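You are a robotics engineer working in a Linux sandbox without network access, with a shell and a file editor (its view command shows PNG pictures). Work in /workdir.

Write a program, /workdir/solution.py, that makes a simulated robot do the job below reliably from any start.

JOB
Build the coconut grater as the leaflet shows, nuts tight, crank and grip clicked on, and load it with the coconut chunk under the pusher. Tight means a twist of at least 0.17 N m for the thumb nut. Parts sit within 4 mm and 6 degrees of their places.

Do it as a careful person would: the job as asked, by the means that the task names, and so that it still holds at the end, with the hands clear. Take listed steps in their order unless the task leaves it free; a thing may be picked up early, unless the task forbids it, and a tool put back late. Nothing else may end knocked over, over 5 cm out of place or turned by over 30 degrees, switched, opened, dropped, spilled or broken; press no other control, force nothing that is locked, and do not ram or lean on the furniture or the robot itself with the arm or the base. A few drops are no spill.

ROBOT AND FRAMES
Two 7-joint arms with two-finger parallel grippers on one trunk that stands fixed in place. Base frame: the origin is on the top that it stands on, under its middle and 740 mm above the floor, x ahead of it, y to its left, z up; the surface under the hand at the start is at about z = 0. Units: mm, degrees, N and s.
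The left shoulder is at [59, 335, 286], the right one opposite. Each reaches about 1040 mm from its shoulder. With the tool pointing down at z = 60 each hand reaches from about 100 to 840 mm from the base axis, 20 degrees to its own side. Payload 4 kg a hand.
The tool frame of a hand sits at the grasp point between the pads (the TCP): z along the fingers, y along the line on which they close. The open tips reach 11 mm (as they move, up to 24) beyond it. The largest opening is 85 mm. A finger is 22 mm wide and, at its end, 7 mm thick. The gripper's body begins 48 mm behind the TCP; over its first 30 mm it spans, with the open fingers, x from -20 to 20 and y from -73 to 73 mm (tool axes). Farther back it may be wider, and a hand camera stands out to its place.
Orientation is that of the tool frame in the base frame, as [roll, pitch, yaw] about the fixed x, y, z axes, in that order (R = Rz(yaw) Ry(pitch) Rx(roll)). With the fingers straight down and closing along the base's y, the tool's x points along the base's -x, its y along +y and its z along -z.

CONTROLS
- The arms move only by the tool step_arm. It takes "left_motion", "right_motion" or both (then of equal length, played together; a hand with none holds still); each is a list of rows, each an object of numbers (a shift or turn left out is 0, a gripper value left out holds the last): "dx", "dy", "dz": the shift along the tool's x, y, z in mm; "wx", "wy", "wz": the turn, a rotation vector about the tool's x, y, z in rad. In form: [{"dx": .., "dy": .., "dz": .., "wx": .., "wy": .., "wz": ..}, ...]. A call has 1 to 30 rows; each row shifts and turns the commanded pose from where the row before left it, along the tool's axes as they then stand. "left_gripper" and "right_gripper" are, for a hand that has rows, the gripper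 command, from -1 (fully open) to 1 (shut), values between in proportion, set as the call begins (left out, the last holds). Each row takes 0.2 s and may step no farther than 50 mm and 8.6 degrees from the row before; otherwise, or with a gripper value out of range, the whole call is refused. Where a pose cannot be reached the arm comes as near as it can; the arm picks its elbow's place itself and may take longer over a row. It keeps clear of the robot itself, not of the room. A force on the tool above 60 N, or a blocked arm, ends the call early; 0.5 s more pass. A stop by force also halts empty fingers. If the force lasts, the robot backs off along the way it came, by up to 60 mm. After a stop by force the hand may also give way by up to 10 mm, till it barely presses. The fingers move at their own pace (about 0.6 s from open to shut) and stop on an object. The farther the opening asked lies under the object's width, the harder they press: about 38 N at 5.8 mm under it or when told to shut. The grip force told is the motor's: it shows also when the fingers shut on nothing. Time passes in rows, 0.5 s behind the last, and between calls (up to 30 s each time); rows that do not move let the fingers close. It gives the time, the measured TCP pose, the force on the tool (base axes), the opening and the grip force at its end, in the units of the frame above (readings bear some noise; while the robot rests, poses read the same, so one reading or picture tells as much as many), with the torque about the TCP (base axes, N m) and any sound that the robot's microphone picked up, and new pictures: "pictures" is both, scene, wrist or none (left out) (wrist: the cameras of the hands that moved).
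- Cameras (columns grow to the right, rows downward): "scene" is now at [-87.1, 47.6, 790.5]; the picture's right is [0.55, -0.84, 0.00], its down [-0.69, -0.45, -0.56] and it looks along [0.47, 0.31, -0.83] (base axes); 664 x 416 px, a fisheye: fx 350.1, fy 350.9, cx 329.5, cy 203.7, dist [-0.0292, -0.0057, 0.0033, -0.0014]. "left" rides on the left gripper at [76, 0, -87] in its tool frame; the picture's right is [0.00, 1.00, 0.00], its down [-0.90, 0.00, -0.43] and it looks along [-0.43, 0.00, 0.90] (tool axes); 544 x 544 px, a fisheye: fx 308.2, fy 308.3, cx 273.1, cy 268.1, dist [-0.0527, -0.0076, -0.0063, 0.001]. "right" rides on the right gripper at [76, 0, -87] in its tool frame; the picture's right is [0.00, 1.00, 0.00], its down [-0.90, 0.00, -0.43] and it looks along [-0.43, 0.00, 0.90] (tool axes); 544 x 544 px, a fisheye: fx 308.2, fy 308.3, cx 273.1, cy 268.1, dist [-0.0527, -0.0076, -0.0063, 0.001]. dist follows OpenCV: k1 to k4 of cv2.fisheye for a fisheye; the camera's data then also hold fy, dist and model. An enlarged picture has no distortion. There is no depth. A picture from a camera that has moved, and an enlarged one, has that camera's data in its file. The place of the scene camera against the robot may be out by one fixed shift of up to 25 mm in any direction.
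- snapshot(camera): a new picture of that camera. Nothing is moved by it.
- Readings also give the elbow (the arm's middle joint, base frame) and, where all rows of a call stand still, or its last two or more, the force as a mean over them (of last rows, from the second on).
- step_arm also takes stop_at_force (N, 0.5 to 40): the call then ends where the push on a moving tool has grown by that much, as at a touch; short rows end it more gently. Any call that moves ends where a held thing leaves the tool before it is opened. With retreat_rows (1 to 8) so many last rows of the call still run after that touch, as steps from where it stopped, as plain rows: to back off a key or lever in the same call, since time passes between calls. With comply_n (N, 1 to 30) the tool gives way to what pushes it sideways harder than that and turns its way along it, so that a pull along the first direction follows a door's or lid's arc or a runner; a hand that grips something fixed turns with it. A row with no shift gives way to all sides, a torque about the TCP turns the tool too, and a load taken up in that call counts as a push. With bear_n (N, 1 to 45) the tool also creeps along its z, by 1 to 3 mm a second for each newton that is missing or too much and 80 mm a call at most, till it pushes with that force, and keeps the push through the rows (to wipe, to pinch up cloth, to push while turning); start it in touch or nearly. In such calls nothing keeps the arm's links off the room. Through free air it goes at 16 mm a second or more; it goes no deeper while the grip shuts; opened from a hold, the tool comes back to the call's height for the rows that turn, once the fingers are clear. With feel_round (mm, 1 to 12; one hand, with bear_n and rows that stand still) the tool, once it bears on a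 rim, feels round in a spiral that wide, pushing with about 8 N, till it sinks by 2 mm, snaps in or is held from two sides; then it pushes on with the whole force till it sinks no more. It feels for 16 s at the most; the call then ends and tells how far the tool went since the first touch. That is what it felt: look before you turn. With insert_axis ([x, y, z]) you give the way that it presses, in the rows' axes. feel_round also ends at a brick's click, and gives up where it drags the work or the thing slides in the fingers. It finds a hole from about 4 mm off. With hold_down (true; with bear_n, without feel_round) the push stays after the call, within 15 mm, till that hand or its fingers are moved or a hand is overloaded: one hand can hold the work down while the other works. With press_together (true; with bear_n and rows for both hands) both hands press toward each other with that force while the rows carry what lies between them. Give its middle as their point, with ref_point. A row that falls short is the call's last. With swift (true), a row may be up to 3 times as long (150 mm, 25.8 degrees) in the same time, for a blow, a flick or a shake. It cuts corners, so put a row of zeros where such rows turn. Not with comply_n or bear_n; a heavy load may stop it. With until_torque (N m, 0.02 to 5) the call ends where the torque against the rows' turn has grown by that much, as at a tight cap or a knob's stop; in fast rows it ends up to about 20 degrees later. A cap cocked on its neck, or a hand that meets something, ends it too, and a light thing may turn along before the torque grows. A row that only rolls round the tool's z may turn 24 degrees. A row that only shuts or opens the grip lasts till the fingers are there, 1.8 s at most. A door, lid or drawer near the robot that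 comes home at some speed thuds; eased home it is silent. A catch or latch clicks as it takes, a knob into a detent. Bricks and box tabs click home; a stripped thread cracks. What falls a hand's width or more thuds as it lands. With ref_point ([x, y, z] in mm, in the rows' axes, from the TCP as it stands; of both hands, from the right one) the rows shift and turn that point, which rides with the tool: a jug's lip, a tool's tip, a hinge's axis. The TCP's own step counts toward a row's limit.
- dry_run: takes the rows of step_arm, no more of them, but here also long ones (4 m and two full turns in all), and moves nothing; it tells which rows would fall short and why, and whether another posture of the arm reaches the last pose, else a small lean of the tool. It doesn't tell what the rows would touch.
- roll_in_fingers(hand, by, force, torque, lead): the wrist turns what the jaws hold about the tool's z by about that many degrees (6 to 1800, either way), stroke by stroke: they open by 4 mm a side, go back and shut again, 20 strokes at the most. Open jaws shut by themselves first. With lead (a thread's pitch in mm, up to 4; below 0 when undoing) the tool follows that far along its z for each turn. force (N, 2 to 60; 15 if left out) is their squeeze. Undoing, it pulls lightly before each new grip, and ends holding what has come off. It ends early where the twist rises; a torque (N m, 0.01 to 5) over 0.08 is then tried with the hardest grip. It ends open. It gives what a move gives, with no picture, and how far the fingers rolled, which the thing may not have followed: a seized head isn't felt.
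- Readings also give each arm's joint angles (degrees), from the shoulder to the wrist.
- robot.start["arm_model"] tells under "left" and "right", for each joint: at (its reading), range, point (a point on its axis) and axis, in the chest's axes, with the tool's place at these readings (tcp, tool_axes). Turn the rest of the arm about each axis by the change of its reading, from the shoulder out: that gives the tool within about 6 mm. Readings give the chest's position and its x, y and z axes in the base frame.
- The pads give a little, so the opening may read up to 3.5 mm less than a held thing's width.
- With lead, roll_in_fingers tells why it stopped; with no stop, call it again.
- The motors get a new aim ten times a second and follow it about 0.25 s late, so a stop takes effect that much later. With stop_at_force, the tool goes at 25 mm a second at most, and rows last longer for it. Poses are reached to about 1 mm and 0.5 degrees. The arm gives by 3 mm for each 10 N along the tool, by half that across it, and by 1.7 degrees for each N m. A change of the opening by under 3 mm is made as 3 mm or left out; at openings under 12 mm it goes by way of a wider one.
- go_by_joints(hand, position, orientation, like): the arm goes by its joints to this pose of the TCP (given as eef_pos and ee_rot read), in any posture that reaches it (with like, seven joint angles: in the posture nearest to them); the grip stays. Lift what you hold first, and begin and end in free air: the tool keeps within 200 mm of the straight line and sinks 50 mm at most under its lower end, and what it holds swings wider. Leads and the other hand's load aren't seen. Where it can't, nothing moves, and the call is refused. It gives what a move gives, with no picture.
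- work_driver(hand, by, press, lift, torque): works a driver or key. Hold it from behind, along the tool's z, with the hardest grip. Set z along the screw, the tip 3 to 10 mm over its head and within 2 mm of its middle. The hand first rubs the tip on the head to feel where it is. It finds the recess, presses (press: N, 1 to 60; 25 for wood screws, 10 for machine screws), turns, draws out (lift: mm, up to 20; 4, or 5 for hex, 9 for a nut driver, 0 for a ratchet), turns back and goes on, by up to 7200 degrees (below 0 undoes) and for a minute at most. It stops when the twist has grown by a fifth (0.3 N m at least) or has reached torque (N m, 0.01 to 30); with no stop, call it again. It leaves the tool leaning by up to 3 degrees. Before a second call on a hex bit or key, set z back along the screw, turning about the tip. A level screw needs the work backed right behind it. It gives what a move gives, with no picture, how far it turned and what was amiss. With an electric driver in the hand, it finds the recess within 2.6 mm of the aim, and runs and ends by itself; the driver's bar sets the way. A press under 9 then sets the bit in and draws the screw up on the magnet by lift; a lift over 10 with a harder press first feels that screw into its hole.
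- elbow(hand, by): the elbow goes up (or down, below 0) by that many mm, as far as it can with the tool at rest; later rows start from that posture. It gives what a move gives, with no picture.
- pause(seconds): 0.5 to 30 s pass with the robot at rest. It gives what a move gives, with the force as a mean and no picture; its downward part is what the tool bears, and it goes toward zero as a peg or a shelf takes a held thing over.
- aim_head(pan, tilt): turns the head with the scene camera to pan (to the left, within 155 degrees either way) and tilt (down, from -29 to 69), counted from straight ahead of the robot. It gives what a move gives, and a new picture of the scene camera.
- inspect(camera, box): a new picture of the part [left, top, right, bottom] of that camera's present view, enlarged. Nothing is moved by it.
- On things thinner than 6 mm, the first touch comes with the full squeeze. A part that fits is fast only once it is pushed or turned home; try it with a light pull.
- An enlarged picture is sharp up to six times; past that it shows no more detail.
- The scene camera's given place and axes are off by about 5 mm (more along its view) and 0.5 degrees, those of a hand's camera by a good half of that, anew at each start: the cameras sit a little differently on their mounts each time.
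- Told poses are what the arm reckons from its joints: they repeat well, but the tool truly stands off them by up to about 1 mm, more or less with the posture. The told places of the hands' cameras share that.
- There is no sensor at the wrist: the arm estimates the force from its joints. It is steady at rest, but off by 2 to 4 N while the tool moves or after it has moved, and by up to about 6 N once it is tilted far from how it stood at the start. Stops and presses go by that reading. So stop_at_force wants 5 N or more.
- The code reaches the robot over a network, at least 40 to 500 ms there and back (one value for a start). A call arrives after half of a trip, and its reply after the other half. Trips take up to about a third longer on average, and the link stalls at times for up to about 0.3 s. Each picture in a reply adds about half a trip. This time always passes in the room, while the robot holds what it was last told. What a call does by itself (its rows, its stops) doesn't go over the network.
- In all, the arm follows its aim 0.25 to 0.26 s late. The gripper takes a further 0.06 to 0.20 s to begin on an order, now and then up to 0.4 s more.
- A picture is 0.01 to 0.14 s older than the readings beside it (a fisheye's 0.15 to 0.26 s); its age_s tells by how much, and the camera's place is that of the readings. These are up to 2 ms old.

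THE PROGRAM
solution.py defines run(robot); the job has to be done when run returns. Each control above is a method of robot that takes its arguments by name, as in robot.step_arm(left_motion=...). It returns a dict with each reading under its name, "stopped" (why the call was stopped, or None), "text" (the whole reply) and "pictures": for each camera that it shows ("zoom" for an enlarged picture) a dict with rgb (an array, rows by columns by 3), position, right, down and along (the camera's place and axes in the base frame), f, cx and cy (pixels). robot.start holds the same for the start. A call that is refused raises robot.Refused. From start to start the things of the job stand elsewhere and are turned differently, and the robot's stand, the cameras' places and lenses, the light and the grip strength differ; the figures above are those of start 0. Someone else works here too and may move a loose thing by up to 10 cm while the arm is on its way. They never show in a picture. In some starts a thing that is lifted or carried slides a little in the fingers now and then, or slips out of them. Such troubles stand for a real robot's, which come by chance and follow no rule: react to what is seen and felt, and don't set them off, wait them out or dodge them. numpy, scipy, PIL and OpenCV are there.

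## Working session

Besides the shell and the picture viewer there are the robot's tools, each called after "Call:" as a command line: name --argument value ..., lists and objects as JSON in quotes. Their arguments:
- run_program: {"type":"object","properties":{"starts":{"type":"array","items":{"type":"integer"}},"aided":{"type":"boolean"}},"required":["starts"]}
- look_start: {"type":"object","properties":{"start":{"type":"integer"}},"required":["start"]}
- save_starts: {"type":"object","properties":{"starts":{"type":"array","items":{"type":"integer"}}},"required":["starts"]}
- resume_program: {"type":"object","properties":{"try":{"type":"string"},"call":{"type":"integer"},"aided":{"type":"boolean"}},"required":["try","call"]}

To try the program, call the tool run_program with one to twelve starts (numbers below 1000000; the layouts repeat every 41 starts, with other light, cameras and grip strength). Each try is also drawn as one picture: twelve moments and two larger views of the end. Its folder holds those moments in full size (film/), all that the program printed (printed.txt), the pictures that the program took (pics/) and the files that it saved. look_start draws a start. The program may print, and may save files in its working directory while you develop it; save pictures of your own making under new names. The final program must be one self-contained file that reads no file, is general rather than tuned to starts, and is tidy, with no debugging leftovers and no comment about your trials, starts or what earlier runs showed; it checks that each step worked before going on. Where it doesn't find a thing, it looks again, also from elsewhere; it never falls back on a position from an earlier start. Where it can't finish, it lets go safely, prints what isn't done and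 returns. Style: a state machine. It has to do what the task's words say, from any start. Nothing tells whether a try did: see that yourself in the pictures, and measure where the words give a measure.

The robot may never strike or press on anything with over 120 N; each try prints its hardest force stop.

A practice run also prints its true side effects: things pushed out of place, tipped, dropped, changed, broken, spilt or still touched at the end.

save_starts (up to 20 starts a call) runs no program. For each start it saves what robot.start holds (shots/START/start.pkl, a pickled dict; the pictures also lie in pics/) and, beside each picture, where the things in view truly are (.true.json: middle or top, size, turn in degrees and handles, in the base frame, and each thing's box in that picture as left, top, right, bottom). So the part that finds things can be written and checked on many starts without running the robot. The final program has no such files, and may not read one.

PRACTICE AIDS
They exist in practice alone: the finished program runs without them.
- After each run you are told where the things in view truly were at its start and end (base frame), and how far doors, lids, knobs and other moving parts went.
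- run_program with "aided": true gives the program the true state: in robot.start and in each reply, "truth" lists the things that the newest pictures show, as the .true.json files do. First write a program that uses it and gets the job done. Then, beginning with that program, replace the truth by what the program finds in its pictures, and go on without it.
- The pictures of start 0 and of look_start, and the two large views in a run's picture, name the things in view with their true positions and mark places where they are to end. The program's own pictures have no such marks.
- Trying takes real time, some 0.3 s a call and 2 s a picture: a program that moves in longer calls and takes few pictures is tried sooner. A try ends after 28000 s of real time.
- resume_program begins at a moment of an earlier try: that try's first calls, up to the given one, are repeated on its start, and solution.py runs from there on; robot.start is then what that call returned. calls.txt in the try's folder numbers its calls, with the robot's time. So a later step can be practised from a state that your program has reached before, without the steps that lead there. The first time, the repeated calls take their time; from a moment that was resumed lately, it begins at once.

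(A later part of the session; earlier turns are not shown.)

View /workdir/pics/a.jpg

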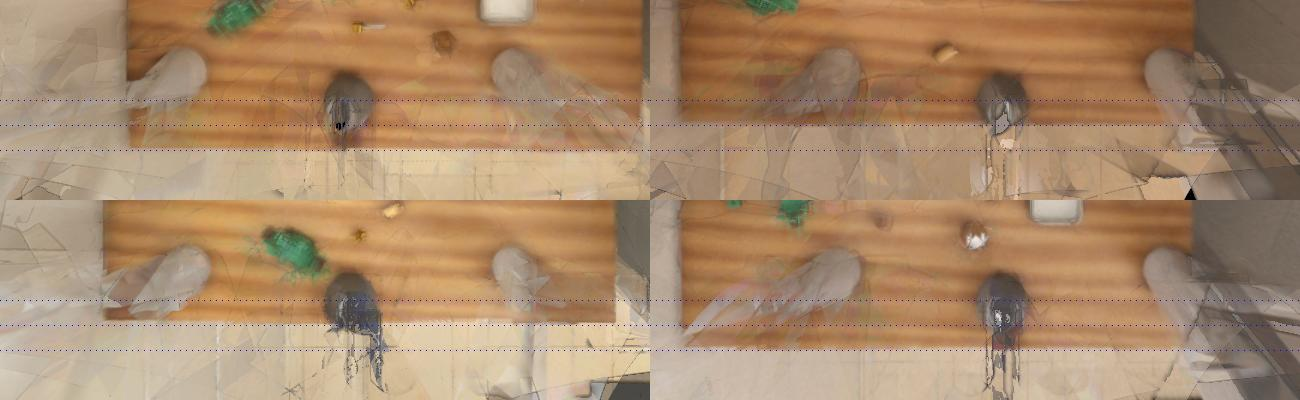

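```bash
cd /workdir && wc -l src/*.py && cat src/h2_survey.py
```

```text
    90 src/a_geom.py
   154 src/b_shapes.py
   289 src/c_parts.py
   206 src/d_view.py
   152 src/e_room.py
   188 src/f_arm.py
   234 src/g_plan.py
   275 src/h2_survey.py
   236 src/h_scene.py
   416 src/i_choice.py
   223 src/j_body.py
   621 src/k_job.py
  3084 total
# ----------------------------------------------------------------------------
# Reading the table from wide pictures: its edges, and what stands on it.
# ----------------------------------------------------------------------------

CELL = 3.0
PLATE = 16.0
GRID = np.stack(np.meshgrid(np.arange(-45, 780, CELL), np.arange(-720, 780, CELL), [0.0], indexing='ij'), -1)[:, :, 0]


def disc(radius):
    return cv2.getStructuringElement(cv2.MORPH_ELLIPSE, (2 * round(radius) + 1,) * 2)


def shadow(view, bodies):
    """The pixels that convex bodies, each given by its corners, cover."""
    mask = np.zeros(view.rgb.shape[:2], np.uint8)
    for corners in bodies:
        cv2.fillConvexPoly(mask, cv2.convexHull(np.clip(view.project(corners), -2000, 2000).round().astype(np.int32)), 1)
    return mask


class Overview:
    """A wide picture, sorted into wood, sharp edges, other colours, and what cannot be seen."""

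    def __init__(self, view, robot):
        self.view = view
        robot = [body for body in robot if ((body - view.eye) @ view.pose[:3, 2] > 20).all()]
        blind = cv2.dilate(shadow(view, view.screens), disc(9)) | cv2.dilate(shadow(view, robot), disc(3))
        columns, rows = np.meshgrid(*(np.arange(n) for n in view.size))
        self.seen = (blind == 0) & (np.hypot(columns - view.centre[0], rows - view.centre[1]) < 0.85 * view.focal[0])
        tone = view.smooth(0.9)
        light, red, yellow = tone.transpose(2, 0, 1)
        brownish = self.seen & (red > 12) & (yellow > 22)
        wood = np.median(tone[brownish if brownish.any() else self.seen], 0)
        self.wooden = self.seen & (yellow > 0.68 * wood[2]) & (np.abs(red - wood[1]) < 25) & (light > wood[0] - 75)
        self.foreign = self.seen & ((yellow < 0.32 * wood[2]) | (red < wood[1] - 35))
        gx, gy = (cv2.Sobel(tone, cv2.CV_32F, *order, scale=0.25) for order in ((1, 0), (0, 1)))
        slope = np.sqrt((gx ** 2 + gy ** 2).sum(2)) * self.seen
        self.edginess = slope / max(np.median(slope[self.wooden]), 2.2)

    def at(self, image, points):
        """The image's values where these points appear, and zero beyond its border."""
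        pixels = self.view.project(points).round().astype(int)
        u, v = np.moveaxis(np.clip(pixels, 0, self.view.size - 1), -1, 0)
        return image[v, u] * self.view.shows(pixels)

    def things(self, area, known=()):
        """Numbers the patches of the grid at which the picture shows something other than the known bodies."""
        unknown = cv2.dilate(shadow(self.view, known), disc(4)) == 0
        edginess = self.at(self.edginess * unknown, GRID) * area
        mask = (edginess > 2.9) | (self.at(self.foreign & unknown, GRID) & area)
        mask = binary_fill_holes(cv2.morphologyEx(mask.astype(np.uint8), cv2.MORPH_CLOSE, disc(2)))
        count, labels = cv2.connectedComponents(cv2.morphologyEx(mask.astype(np.uint8), cv2.MORPH_OPEN, disc(1)))
        return labels * (np.bincount(labels[edginess > 4], minlength=count) >= 7)[labels]

    def blobs(self, area, known):
        """The table points of each unknown thing, the largest first."""
        labels = self.things(area, known)
        return sorted((GRID[labels == k] for k in np.unique(labels) if k), key=len, reverse=True)


def table_edges(overviews):
    """The ys from the table's right edge to its left, and for each the x at which the leaflets stand."""
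    xs, ys = GRID[:, 0, 0], GRID[0, :, 1]
    seen, wooden = (np.array([o.at(getattr(o, layer), GRID) for o in overviews]) for layer in ('seen', 'wooden'))
    top = cv2.morphologyEx(wooden.any(0).astype(np.uint8), cv2.MORPH_OPEN, disc(2))
    _, labels, stats, _ = cv2.connectedComponentsWithStats(top)
    top = labels == 1 + stats[1:, cv2.CC_STAT_AREA].argmax()
    agreed = top & (wooden == seen).all(0)
    columns = np.flatnonzero(agreed[xs < 540].sum(0) > 20)
    columns = np.arange(columns[0], columns[-1] + 1)
    fronts = median_filter((top * xs[:, None]).max(0)[columns], 71, mode='reflect')
    return ys[columns], np.minimum(fronts, np.median(fronts) + 30)


def height_votes(overviews, area):
    """For points at steps over every third grid point, in how many pictures bare wood lies behind them, and a thing."""
    levels = np.arange(4, 200, 12)
    points = GRID[::3, ::3, None] + levels[:, None] * Z
    bare, covered = np.zeros((2, *points.shape[:3]), int)
    for overview in overviews:
        eye = overview.view.eye
        things = cv2.dilate((overview.things(area) > 0).astype(np.uint8), disc(1)) > 0
        beyond = eye + (points - eye) * eye[2] / np.maximum(eye[2] - points[..., 2:], 1)
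        i, j = np.moveaxis(np.clip(np.round((beyond - GRID[0, 0])[..., :2] / CELL), 0, np.subtract(area.shape, 1)), -1, 0).astype(int)
        bare += (overview.at(overview.wooden, GRID) & area & ~things)[i, j]
        covered += things[i, j]
    return bare, covered


def heights(overviews, area):
    """How high something may stand at every third grid point and yet hide hardly any bare wood."""
    bare, covered = height_votes(overviews, area)
    return np.cumprod(4 * bare <= covered, 2).sum(2) * 12.0 * (covered[..., 0] >= 2)


def ceilings(overviews, area):
    """The heights above which at least two of the pictures show the air to be free."""
    free = height_votes(overviews, area)[0] >= 2
    return np.cumprod(~(free & np.roll(free, -1, 2)), 2).sum(2) * 12.0


def boxes_round(height):
    """A few boxes that hold all that a map of heights shows."""
    cells = GRID[::3, ::3]
    found = []
    for floor, ceiling in ((0, 40), (40, 90), (90, np.inf)):
        count, labels = cv2.connectedComponents(binary_opening(height > floor, np.ones((2, 2))).astype(np.uint8), connectivity=4)
        for k in range(1, count):
            points = cells[labels == k]
            top = min(np.percentile(height[labels == k], 90) + 4, ceiling)
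            found.append(box(points.min(0) + (-8, -8, floor), points.max(0) + (8, 8, top)))
    return found


def tiles_round(height):
    """Many slender boxes that hold no more than a map of heights shows."""
    cells = GRID[::3, ::3]
    tiles = [(slice(i, i + 2), slice(j, j + 2)) for i, j in np.unique(np.argwhere(height > 0) // 2 * 2, axis=0)]
    spans = [(cells[tile][height[tile] > 0], height[tile].max()) for tile in tiles]
    return [box(points.min(0) - (3, 3, 0), points.max(0) + (3, 3, top)) for points, top in spans]


# ----------------------------------------------------------------------------
# Telling which part an enlarged picture shows, and how it lies.
# ----------------------------------------------------------------------------

@dataclass(eq=False)
class Sighting:
    """A part as seen; a merit of one is as good a match as can be expected.

    share: how much of the blob it accounts for. rivals: poses on other sides that match nearly as well.
    propped: whether it leans or lies on something other than the table.
    """
    kind: Kind
    pose: np.ndarray
    merit: float = 0.0
    share: float = 0.0
    rivals: list = field(default_factory=list)
    propped: bool = False

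    @property
    def middle(self):
        return apply(self.pose, self.kind.shape.middle)

    def clashes(self, other):
        """Tells whether the two would stand in one another."""
        balls = cover(self.kind.solids, self.pose)
        return Solids().add(other.pose, other.kind.solids).clearance(balls[None, :, :3], 0.4 * balls[:, 3])[0] < 0


def looks(view, colour, points):
    """Tells which of the points may have that colour."""
    light, red, yellow = view.sample(view.project(points), 0.9).T
    light = light - np.median(view.smooth(0.9)[::8, ::8, 0])
    pale = (red > -8) & (red < 24) & (yellow < 28) & (light > -45)
    return {'green': red < -8, 'white': pale, 'steel': pale,
            'brass': ((yellow > 45) & (light > -70)) | (pale & (light > 25)),
            'wood': (red > 12) & (red < 48) & (yellow > 26) & (yellow < 60) & (light > -60),
            'brown': (red > 25) & (yellow < 50)}[colour]


def merit_of(view, kind, T, score):
    """Joins the match of a part's edges with that of its colours."""
    points = kind.shape.skin(apply(inverse(T), view.eye))
    points = points[view.shows(view.project(apply(T, points))) & unhidden(apply(T, points), view.eye, view.screens)]
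    if len(points) < 40:
        return 0.0
    right = np.zeros(len(points), bool)
    for colour, start in kind.paints:
        right = np.where(points[:, 2] >= start, looks(view, colour, apply(T, points)), right)
    return score / kind.par * min(right.mean() / (0.25 if colour == 'steel' else 0.45), 1)


def on_table(kind, T, slack, turn_slack):
    """The spread for locate of a part that lies on the table."""
    return slack, slack, 0.5, 0, 0, 0 if kind.turned and abs(T[2, 2]) > 0.99 else turn_slack


def plate_blobs(view, base, known):
    """The points of the base's plate at which a picture shows something that is neither green nor one of the known bodies."""
    points = apply(base, np.stack(np.meshgrid(np.arange(-90, 91, CELL), np.arange(-54, 55, CELL), [PLATE]), -1)[:, :, 0])
    hidden = cv2.dilate(shadow(view, known) | shadow(view, view.screens), disc(3 * view.scale(base[:3, 3])))
    u, v = np.moveaxis(np.clip(view.project(points).round().astype(int), 0, view.size - 1), -1, 0)
    odd = view.shows(view.project(points)) & (hidden[v, u] == 0) & ~looks(view, 'green', points.reshape(-1, 3)).reshape(u.shape)
    count, labels = cv2.connectedComponents(binary_opening(odd, np.ones((2, 2))).astype(np.uint8))
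    return [points[labels == k] for k in range(1, count) if (labels == k).sum() >= 12]


def placements(view, kind, rest, blob):
    """The best few poses of a kind of part, resting that way, to account for a blob."""
    shape, floor = kind.shape, blob[0, 2]
    pitch = 2 * CELL if shape.radius > 60 else CELL
    around = np.concatenate([blob, *(blob + 9 * level(a) for a in range(0, 360, 60))])
    cells = np.unique(np.round(around / pitch), axis=0) * pitch
    spots = view.eye + (cells - view.eye) * (1 - apply(rest, shape.middle)[2] / (view.eye[2] - floor))
    spots[:, 2] = floor
    spots = np.roll(spots[np.linalg.norm(spots - spots.mean(0), axis=1).argsort()], len(spots) // 2, 0)
    lever = np.linalg.norm(apply(rest, shape.corners)[:, :2], axis=1).max()
    period = 360 / len(kind.symmetries) if abs(rest[2, 2]) > 0.99 else 360
    count = 1 if kind.turned and period < 360 else math.ceil(math.radians(period) * lever / (1.3 * pitch))
    best, chosen = [], []
    for yaw in np.arange(count) * period / count:
        poses = np.tile(turn(Z, yaw) @ rest, (len(spots), 1, 1))
        poses[:, :3, 3] += spots
        merit = scan(view, shape, poses, 0.6 * pitch, 110)
        best.append((merit.max(), poses[merit.argmax()]))
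    best.sort(key=lambda entry: -entry[0])
    for merit, T in best:
        if len(chosen) < 3 and merit > 0.85 * best[0][0] and all(gap(T, other)[1] > 25 for other in chosen):
            chosen.append(T)
    return chosen, 0.7 * pitch, math.degrees(0.7 * pitch / lever)


def recognise(view, blob, wanted):
    """The sighting that best accounts for a blob, from pairs of a kind and a way to rest."""
    blob = blob[view.shows(view.project(blob))]
    sightings = []
    for kind, rest in wanted if len(blob) else ():
        corners = apply(rest, kind.shape.corners)[:, :2]
        coloured = sum(looks(view, colour, blob).sum() for colour, _ in kind.paints) * CELL ** 2
        if coloured < 0.1 * ConvexHull(corners).volume or np.ptp(blob, axis=0).max() < 0.4 * np.ptp(corners, axis=0).max():
            continue
        poses, slack, turn_slack = placements(view, kind, rest, blob)
        tried = []
        for T in poses:
            T, score = locate([view], kind.shape, T, on_table(kind, T, slack, turn_slack), seeds=2)
            covered = cv2.dilate(shadow(view, [apply(T, kind.shape.corners)]), disc(6 * view.scale(T[:3, 3])))
            share = covered[tuple(view.project(blob).astype(int).T[::-1])].mean()
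            tried.append(Sighting(kind, T, merit_of(view, kind, T, score) * min(0.6 + 1.3 * share, 1), share))
        sightings += sorted(tried, key=lambda s: s.merit)[-1:]
    best = max(sightings, key=lambda s: s.merit + 0.1 * s.share + 0.001 * s.kind.shape.radius, default=None)
    if best:
        best.rivals = [s.pose for s in sightings if s is not best and s.kind is best.kind and s.merit > best.merit - 0.2]
    return best


def prop_up(view, sighting, supports):
    """The sighting, or a better one in which its part leans or lies on the supports that it touches."""
    kind, middle = sighting.kind, sighting.middle
    balls = cover(kind.solids, sighting.pose)
    if supports.clearance(balls[None, :, :3], balls[:, 3])[0] > 3:
        return sighting
    rises = np.arange(-12, 70, 1.5)[:, None] * (view.eye - middle) / (view.eye - middle)[2]
    nudges = np.array([shift(x, y) for x in range(-9, 10, 3) for y in range(-9, 10, 3)])
    tried = []
    for way, tilt in [(0, 0)] + [(way, tilt) for way in range(0, 360, 30) for tilt in (10, 20, 32, 45)]:
        T = pose(middle) @ turn(level(way), tilt) @ pose(-middle) @ sighting.pose
        under = apply(T, kind.shape.skin(apply(inverse(T), middle - 1000 * Z))) + rises[:, None]
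        free = np.minimum(supports.clearance(under, np.zeros(under.shape[1])), under[..., 2].min(1)) > -1.5
        poses = nudges @ moved(T, rises[free.argmax()])
        merits = scan(view, kind.shape, poses, 1.8)
        tried.append((merits.max(), poses[merits.argmax()]))
    tried.sort(key=lambda entry: -entry[0])
    T, score = max((locate([view], kind.shape, T, (1.5, 1.5, 2, 5, 5, 5), seeds=1) for _, T in tried[:6]), key=lambda r: r[1])
    better = Sighting(kind, T, merit_of(view, kind, T, score), sighting.share, propped=True)
    return better if better.merit > sighting.merit + 0.08 else sighting


def preference(view, kind, A, B):
    """How strongly the picture speaks for pose A and against pose B, by the edges and the paint that only one would show."""
    shape = kind.shape
    matches = [match_edges(view, shape, T, 0.8, 900) for T in (A, B)]
    pixels = [view.project(apply(T, m.points)) for T, m in zip((A, B), matches)]
    apart = np.linalg.norm(pixels[0][:, None] - pixels[1], axis=2) / matches[0].scale
    votes = [((m.weights - 0.45) * (apart.min(1 - k) > 1.6)).sum() for k, m in enumerate(matches)]
    for k, (T, other) in enumerate(((A, B), (B, A)) if kind.paints[0][0] == 'green' else ()):
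        points = apply(T, shape.skin(apply(inverse(T), view.eye), 3000))
        points = points[view.shows(view.project(points)) & unhidden(points, view.eye, view.screens)]
        shared = cv2.dilate(shadow(view, apply(other, shape.triangles)), disc(1.2 * matches[0].scale))
        u, v = view.project(points).round().astype(int).T
        votes[k] += ((looks(view, 'green', points) - 0.5) * (shared[v, u] == 0)).sum()
    return votes[0] - votes[1]
```

```bash
cd /workdir && cat src/h_scene.py
```

```text
# ----------------------------------------------------------------------------
# What is known about the table: the furniture, the parts and their places.
# ----------------------------------------------------------------------------

RESTING_SPAN = 406.0
STAND = Solids().add(np.eye(4), [
    rod(52, 0, 25), rod(30, 0, 400), rod(30, 400, 800), box((-20, -30, 0), (70, 30, 110)),
    *(rod(61, 0, 340, 60, y) for y in (330, -330))])


@dataclass(eq=False)
class Part:
    """A part, with its seat on its host and the way (in the host's frame) and length of its travel there.

    play: how far it may sit off its seat, along and about its own axes, and slack: how far at the most.
    turns: the turns about its seat in which it may be brought, if not just those in which it looks the same.
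    peg: if it goes onto a peg of its host, the radius of a ball that holds this peg.
    trace: where it was when it last went missing.
    """
    kind: Kind
    host: 'Part' = None
    seat: np.ndarray = None
    travel: float = 0.0
    way: np.ndarray = field(default_factory=lambda: -Z)
    fastening: str = 'rests'
    turns: list = None
    swings: bool = False
    peg: float = 0.0
    play: tuple = (1.2, 1.2, 1.0, 1.2, 1.2, 2.0)
    slack: float = 3.5

    pose: np.ndarray = None
    held: np.ndarray = None
    trace: np.ndarray = None
    lost: bool = True
    propped: bool = False
    mapped: bool = False
    unreached: bool = False
    doubtful: bool = False
    checked: bool = False
    fitted: bool = False
    moves: int = 0
    misses: int = 0
    tries: int = 0
    failures: list = field(default_factory=list)
    rivals: list = field(default_factory=list)

    @property
    def known(self):
        return not self.lost and (self.host is None or not self.fitted or self.host.known)

    @property
    def target(self):
        return self.host.pose @ self.seat

    @property
    def ideal(self):
        return self.pose if self.host is None else self.host.ideal @ self.seat

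    @property
    def inward(self):
        return self.host.pose[:3, :3] @ self.way

    @property
    def peg_middle(self):
        """In the host's frame."""
        return self.seat[:3, 3] - self.way * self.travel / 2

    @property
    def swung(self):
        """By how many degrees the part stands turned about its seat."""
        return heading((inverse(self.ideal) @ self.pose)[:3, 0])

    @property
    def upset(self):
        """Whether the part lies otherwise than usual."""
        turns = np.array(self.kind.symmetries)
        return all(((rest @ turns)[:, 2, :3] @ self.pose[2, :3]).max() < 0.9 for rest in self.kind.rests[:self.kind.usual])

    @property
    def lineage(self):
        """The parts that carry this one, from the base up, and itself."""
        return [self] if self.host is None else self.host.lineage + [self]

    @property
    def middle(self):
        return apply(self.pose, self.kind.shape.middle)

    def corners(self, T=None):
        return apply(self.pose if T is None else T, self.kind.shape.corners)

    def swing_range(self):
        """The poses to which the part may have swung since it was last seen."""
        if not self.swings:
            return [self.pose]
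        angles = np.sign(self.swung or 1) * np.arange(max(abs(self.swung), 24), -36, -12)
        return [self.target @ turn(Z, angle) for angle in angles]

    def extent(self):
        return np.concatenate([self.corners(T) for T in self.swing_range()])


def leaflet():
    """The parts in the order of the leaflet's steps."""
    kinds = make_kinds()
    base = Part(kinds['base'], fitted=True, play=(2, 2, 0.5, 0, 0, 1))
    bowl = Part(kinds['bowl'], base, shift(-33, 0, 16), 5)
    post = Part(kinds['post'], base, shift(40, 0, 16), 30, play=(0.6, 0.6, 0.4, 0.6, 0.6, 1.2))
    pin = Part(kinds['pin'], base, shift(40, -23.5, 32) @ turn(X, 90), 49, Y, 'slides', play=(0.8, 0.8, 1.5, 1, 1, 6))
    cradle = Part(kinds['cradle'], post, shift(0, 0, 85), 16, peg=22, play=(1.2, 1.2, 0.6, 1.5, 1.5, 3.5))
    drum = Part(kinds['drum'], cradle, shift(-34, 0, 49.3) @ turn(Y, 90), 25, play=(0.6, 0.6, 1.5, 0.8, 0.8, 0))
    hood = Part(kinds['hood'], cradle, shift(0, 0, 49.5), 25, play=(0.8, 0.8, 0.6, 0.7, 0.7, 1))
    nuts = [Part(kinds['nut'], cradle, shift(0, y, 57.5), 12.5, fastening='screws', turns=about_z(2), peg=10)
            for y in (-56, 56)]
    crank = Part(kinds['crank'], drum, shift(0, 0, 78.5), 14, fastening='clicks', swings=True, peg=22,
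                 turns=[turn(Z, angle) for angle in range(-120, 121, 30)], play=(0.7, 0.7, 1, 1, 1, 1.5))
    grip = Part(kinds['grip'], crank, shift(69, 0, 9.2), 22.5, fastening='clicks', peg=22)
    chunk = Part(kinds['chunk'], hood, shift(0, 0, 24.5), 54, fastening='drops', play=(3.5, 3.5, 1.2, 5, 5, 6), slack=10)
    pusher = Part(kinds['pusher'], hood, shift(0, 0, 48.2), 30, fastening='drops', play=(1.2, 1.2, 1.5, 2, 2, 3), slack=5)
    return [base, bowl, post, pin, cradle, drum, hood, *nuts, crank, grip, chunk, pusher]


class Scene:
    def __init__(self):
        self.parts = leaflet()
        self.furniture = Solids()
        self.clutter = Solids().add(np.eye(4), [box((0, -900, 0), (700, 900, 170))])
        self.area = self.heights = None
        self.lookouts, self.decoys = [], []

    @property
    def base(self):
        return self.parts[0]

    @property
    def hood(self):
        return self.parts[-1].host

    @property
    def grip(self):
        return self.parts[-3]

    @property
    def due(self):
        return next((part for part in self.parts if not part.fitted), None)

    def furnish(self, ys, fronts):
        """Sets up the walls beside the table, the leaflets that lean at its back, the stand, and a bar to winding round it.

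        From the shoulders up, the walls leave at least the room that the resting arms take.
        """
        left, right = ys[-1] + 8, ys[0] + 5
        self.furniture = Solids().add(np.eye(4), [
            box((-900, left, -100), (1100, 900, 240)), box((-900, max(left, RESTING_SPAN), 240), (1100, 900, 1600)),
            box((-900, -900, -100), (1100, right, 240)), box((-900, -900, 240), (1100, min(right, -RESTING_SPAN), 1600)),
            box((fronts.max() + 190, -900, -100), (1200, 900, 1600)), box((-900, -30, 0), (0, 30, 900))]) + STAND
        for span in np.array_split(np.arange(len(ys)), min(len(ys), 6)):
            self.furniture.add(shift(fronts[span].min() + 3) @ turn(Y, 26.6),
                               [box((0, ys[span[0]] - 15, -20), (120, ys[span[-1]] + 15, 300))])
        x, y = GRID[..., 0], GRID[..., 1]
        self.area = (y > right + 20) & (y < left - 16) & (x < np.interp(y, ys, fronts) - 8) & (x > -20)
        depths = 30 + (np.median(fronts) - 30) * np.array([0.25, 0.75])
        self.lookouts = [np.array([x, y, 20]) for k, y in enumerate(np.linspace(left - 155, right + 150, 4))
                         for x in np.roll(depths, k)]

    def sort_clutter(self, focus=None):
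        """Takes the parts that lie where they were surveyed off the map of heights; the rest of it is clutter.

        The clutter round a focus is boxed in tightly.
        """
        cells = GRID[::3, ::3]
        probes = cells.reshape(-1, 1, 3) + np.array([8, 30, 55])[:, None] * Z
        near = self.solids(lambda part: part.known and part.trace is None).clearance(probes, np.zeros(3)) < 22
        self.heights[near.reshape(self.heights.shape)] = 0
        labels = cv2.connectedComponents((self.heights > 0).astype(np.uint8))[1]
        tight = np.isin(labels, [] if focus is None else labels[np.linalg.norm(cells - focus, axis=2) < 130])
        self.clutter = Solids().add(np.eye(4), boxes_round(self.heights * ~tight) + tiles_round(self.heights * tight))
        for decoy in self.decoys:
            self.clutter.add(decoy.pose, decoy.kind.solids)

    def solids(self, chosen):
        solids = Solids()
        for part in self.parts:
            if part.pose is not None and part.held is None and chosen(part):
                solids.add(part.pose, part.kind.solids)
        return solids

    def around(self, but=None):
        """All that stands round the grater."""
        return self.furniture + self.clutter + self.solids(lambda p: not p.fitted and p is not but)

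    def built(self, but=None):
        return self.solids(lambda p: p.fitted and but not in p.lineage)

    def workspace(self):
        """The room that the grater will take, with that for sliding in the pin, the crank and its grip."""
        return Solids().add(self.base.pose, [box((-95, -60, 0), (95, 60, 60)), box((-5, -150, 0), (85, 70, 280)),
                                             box((85, -45, 0), (230, 45, 280))])

    def group(self, part):
        """The part and all that is fitted on it."""
        return [p for p in self.parts if p is part or (p.fitted and part in p.lineage)]

    def appearance(self, part):
        """The part's kind, in the shape that it has with all that is fitted on it."""
        group = self.group(part)
        if len(group) == 1:
            return part.kind
        pieces = [piece.placed(inverse(part.pose) @ p.pose) for p in group for piece in p.kind.shape.pieces]
        return replace(part.kind, shape=Shape(pieces))

    def move(self, part, T):
        if part.pose is not None:
            for p in self.group(part)[1:]:
                p.pose = T @ inverse(part.pose) @ p.pose
        part.pose = T

    def ahead(self, part):
        """A copy of the scene as it will be when that part is due."""
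        scene = copy.copy(self)
        scene.parts = [copy.copy(p) for p in self.parts]
        for k, p in enumerate(scene.parts[1:], 1):
            p.host = scene.parts[self.parts.index(p.host)]
            if k < self.parts.index(part) and not p.fitted:
                p.pose, p.fitted, p.held = p.target, True, None
        return scene

    def screened(self, view, *shown, about=None):
        """The view, knowing that parts near the ones shown, or about a point, may hide them."""
        about = shown[0].middle if about is None else about
        near = [p for p in self.parts if p.known and p not in shown and np.linalg.norm(p.middle - about) < 260]
        twin = copy.copy(view)
        twin.screens = np.concatenate([view.screens] + [apply(p.pose, p.kind.shape.triangles) for p in near])
        return twin
```

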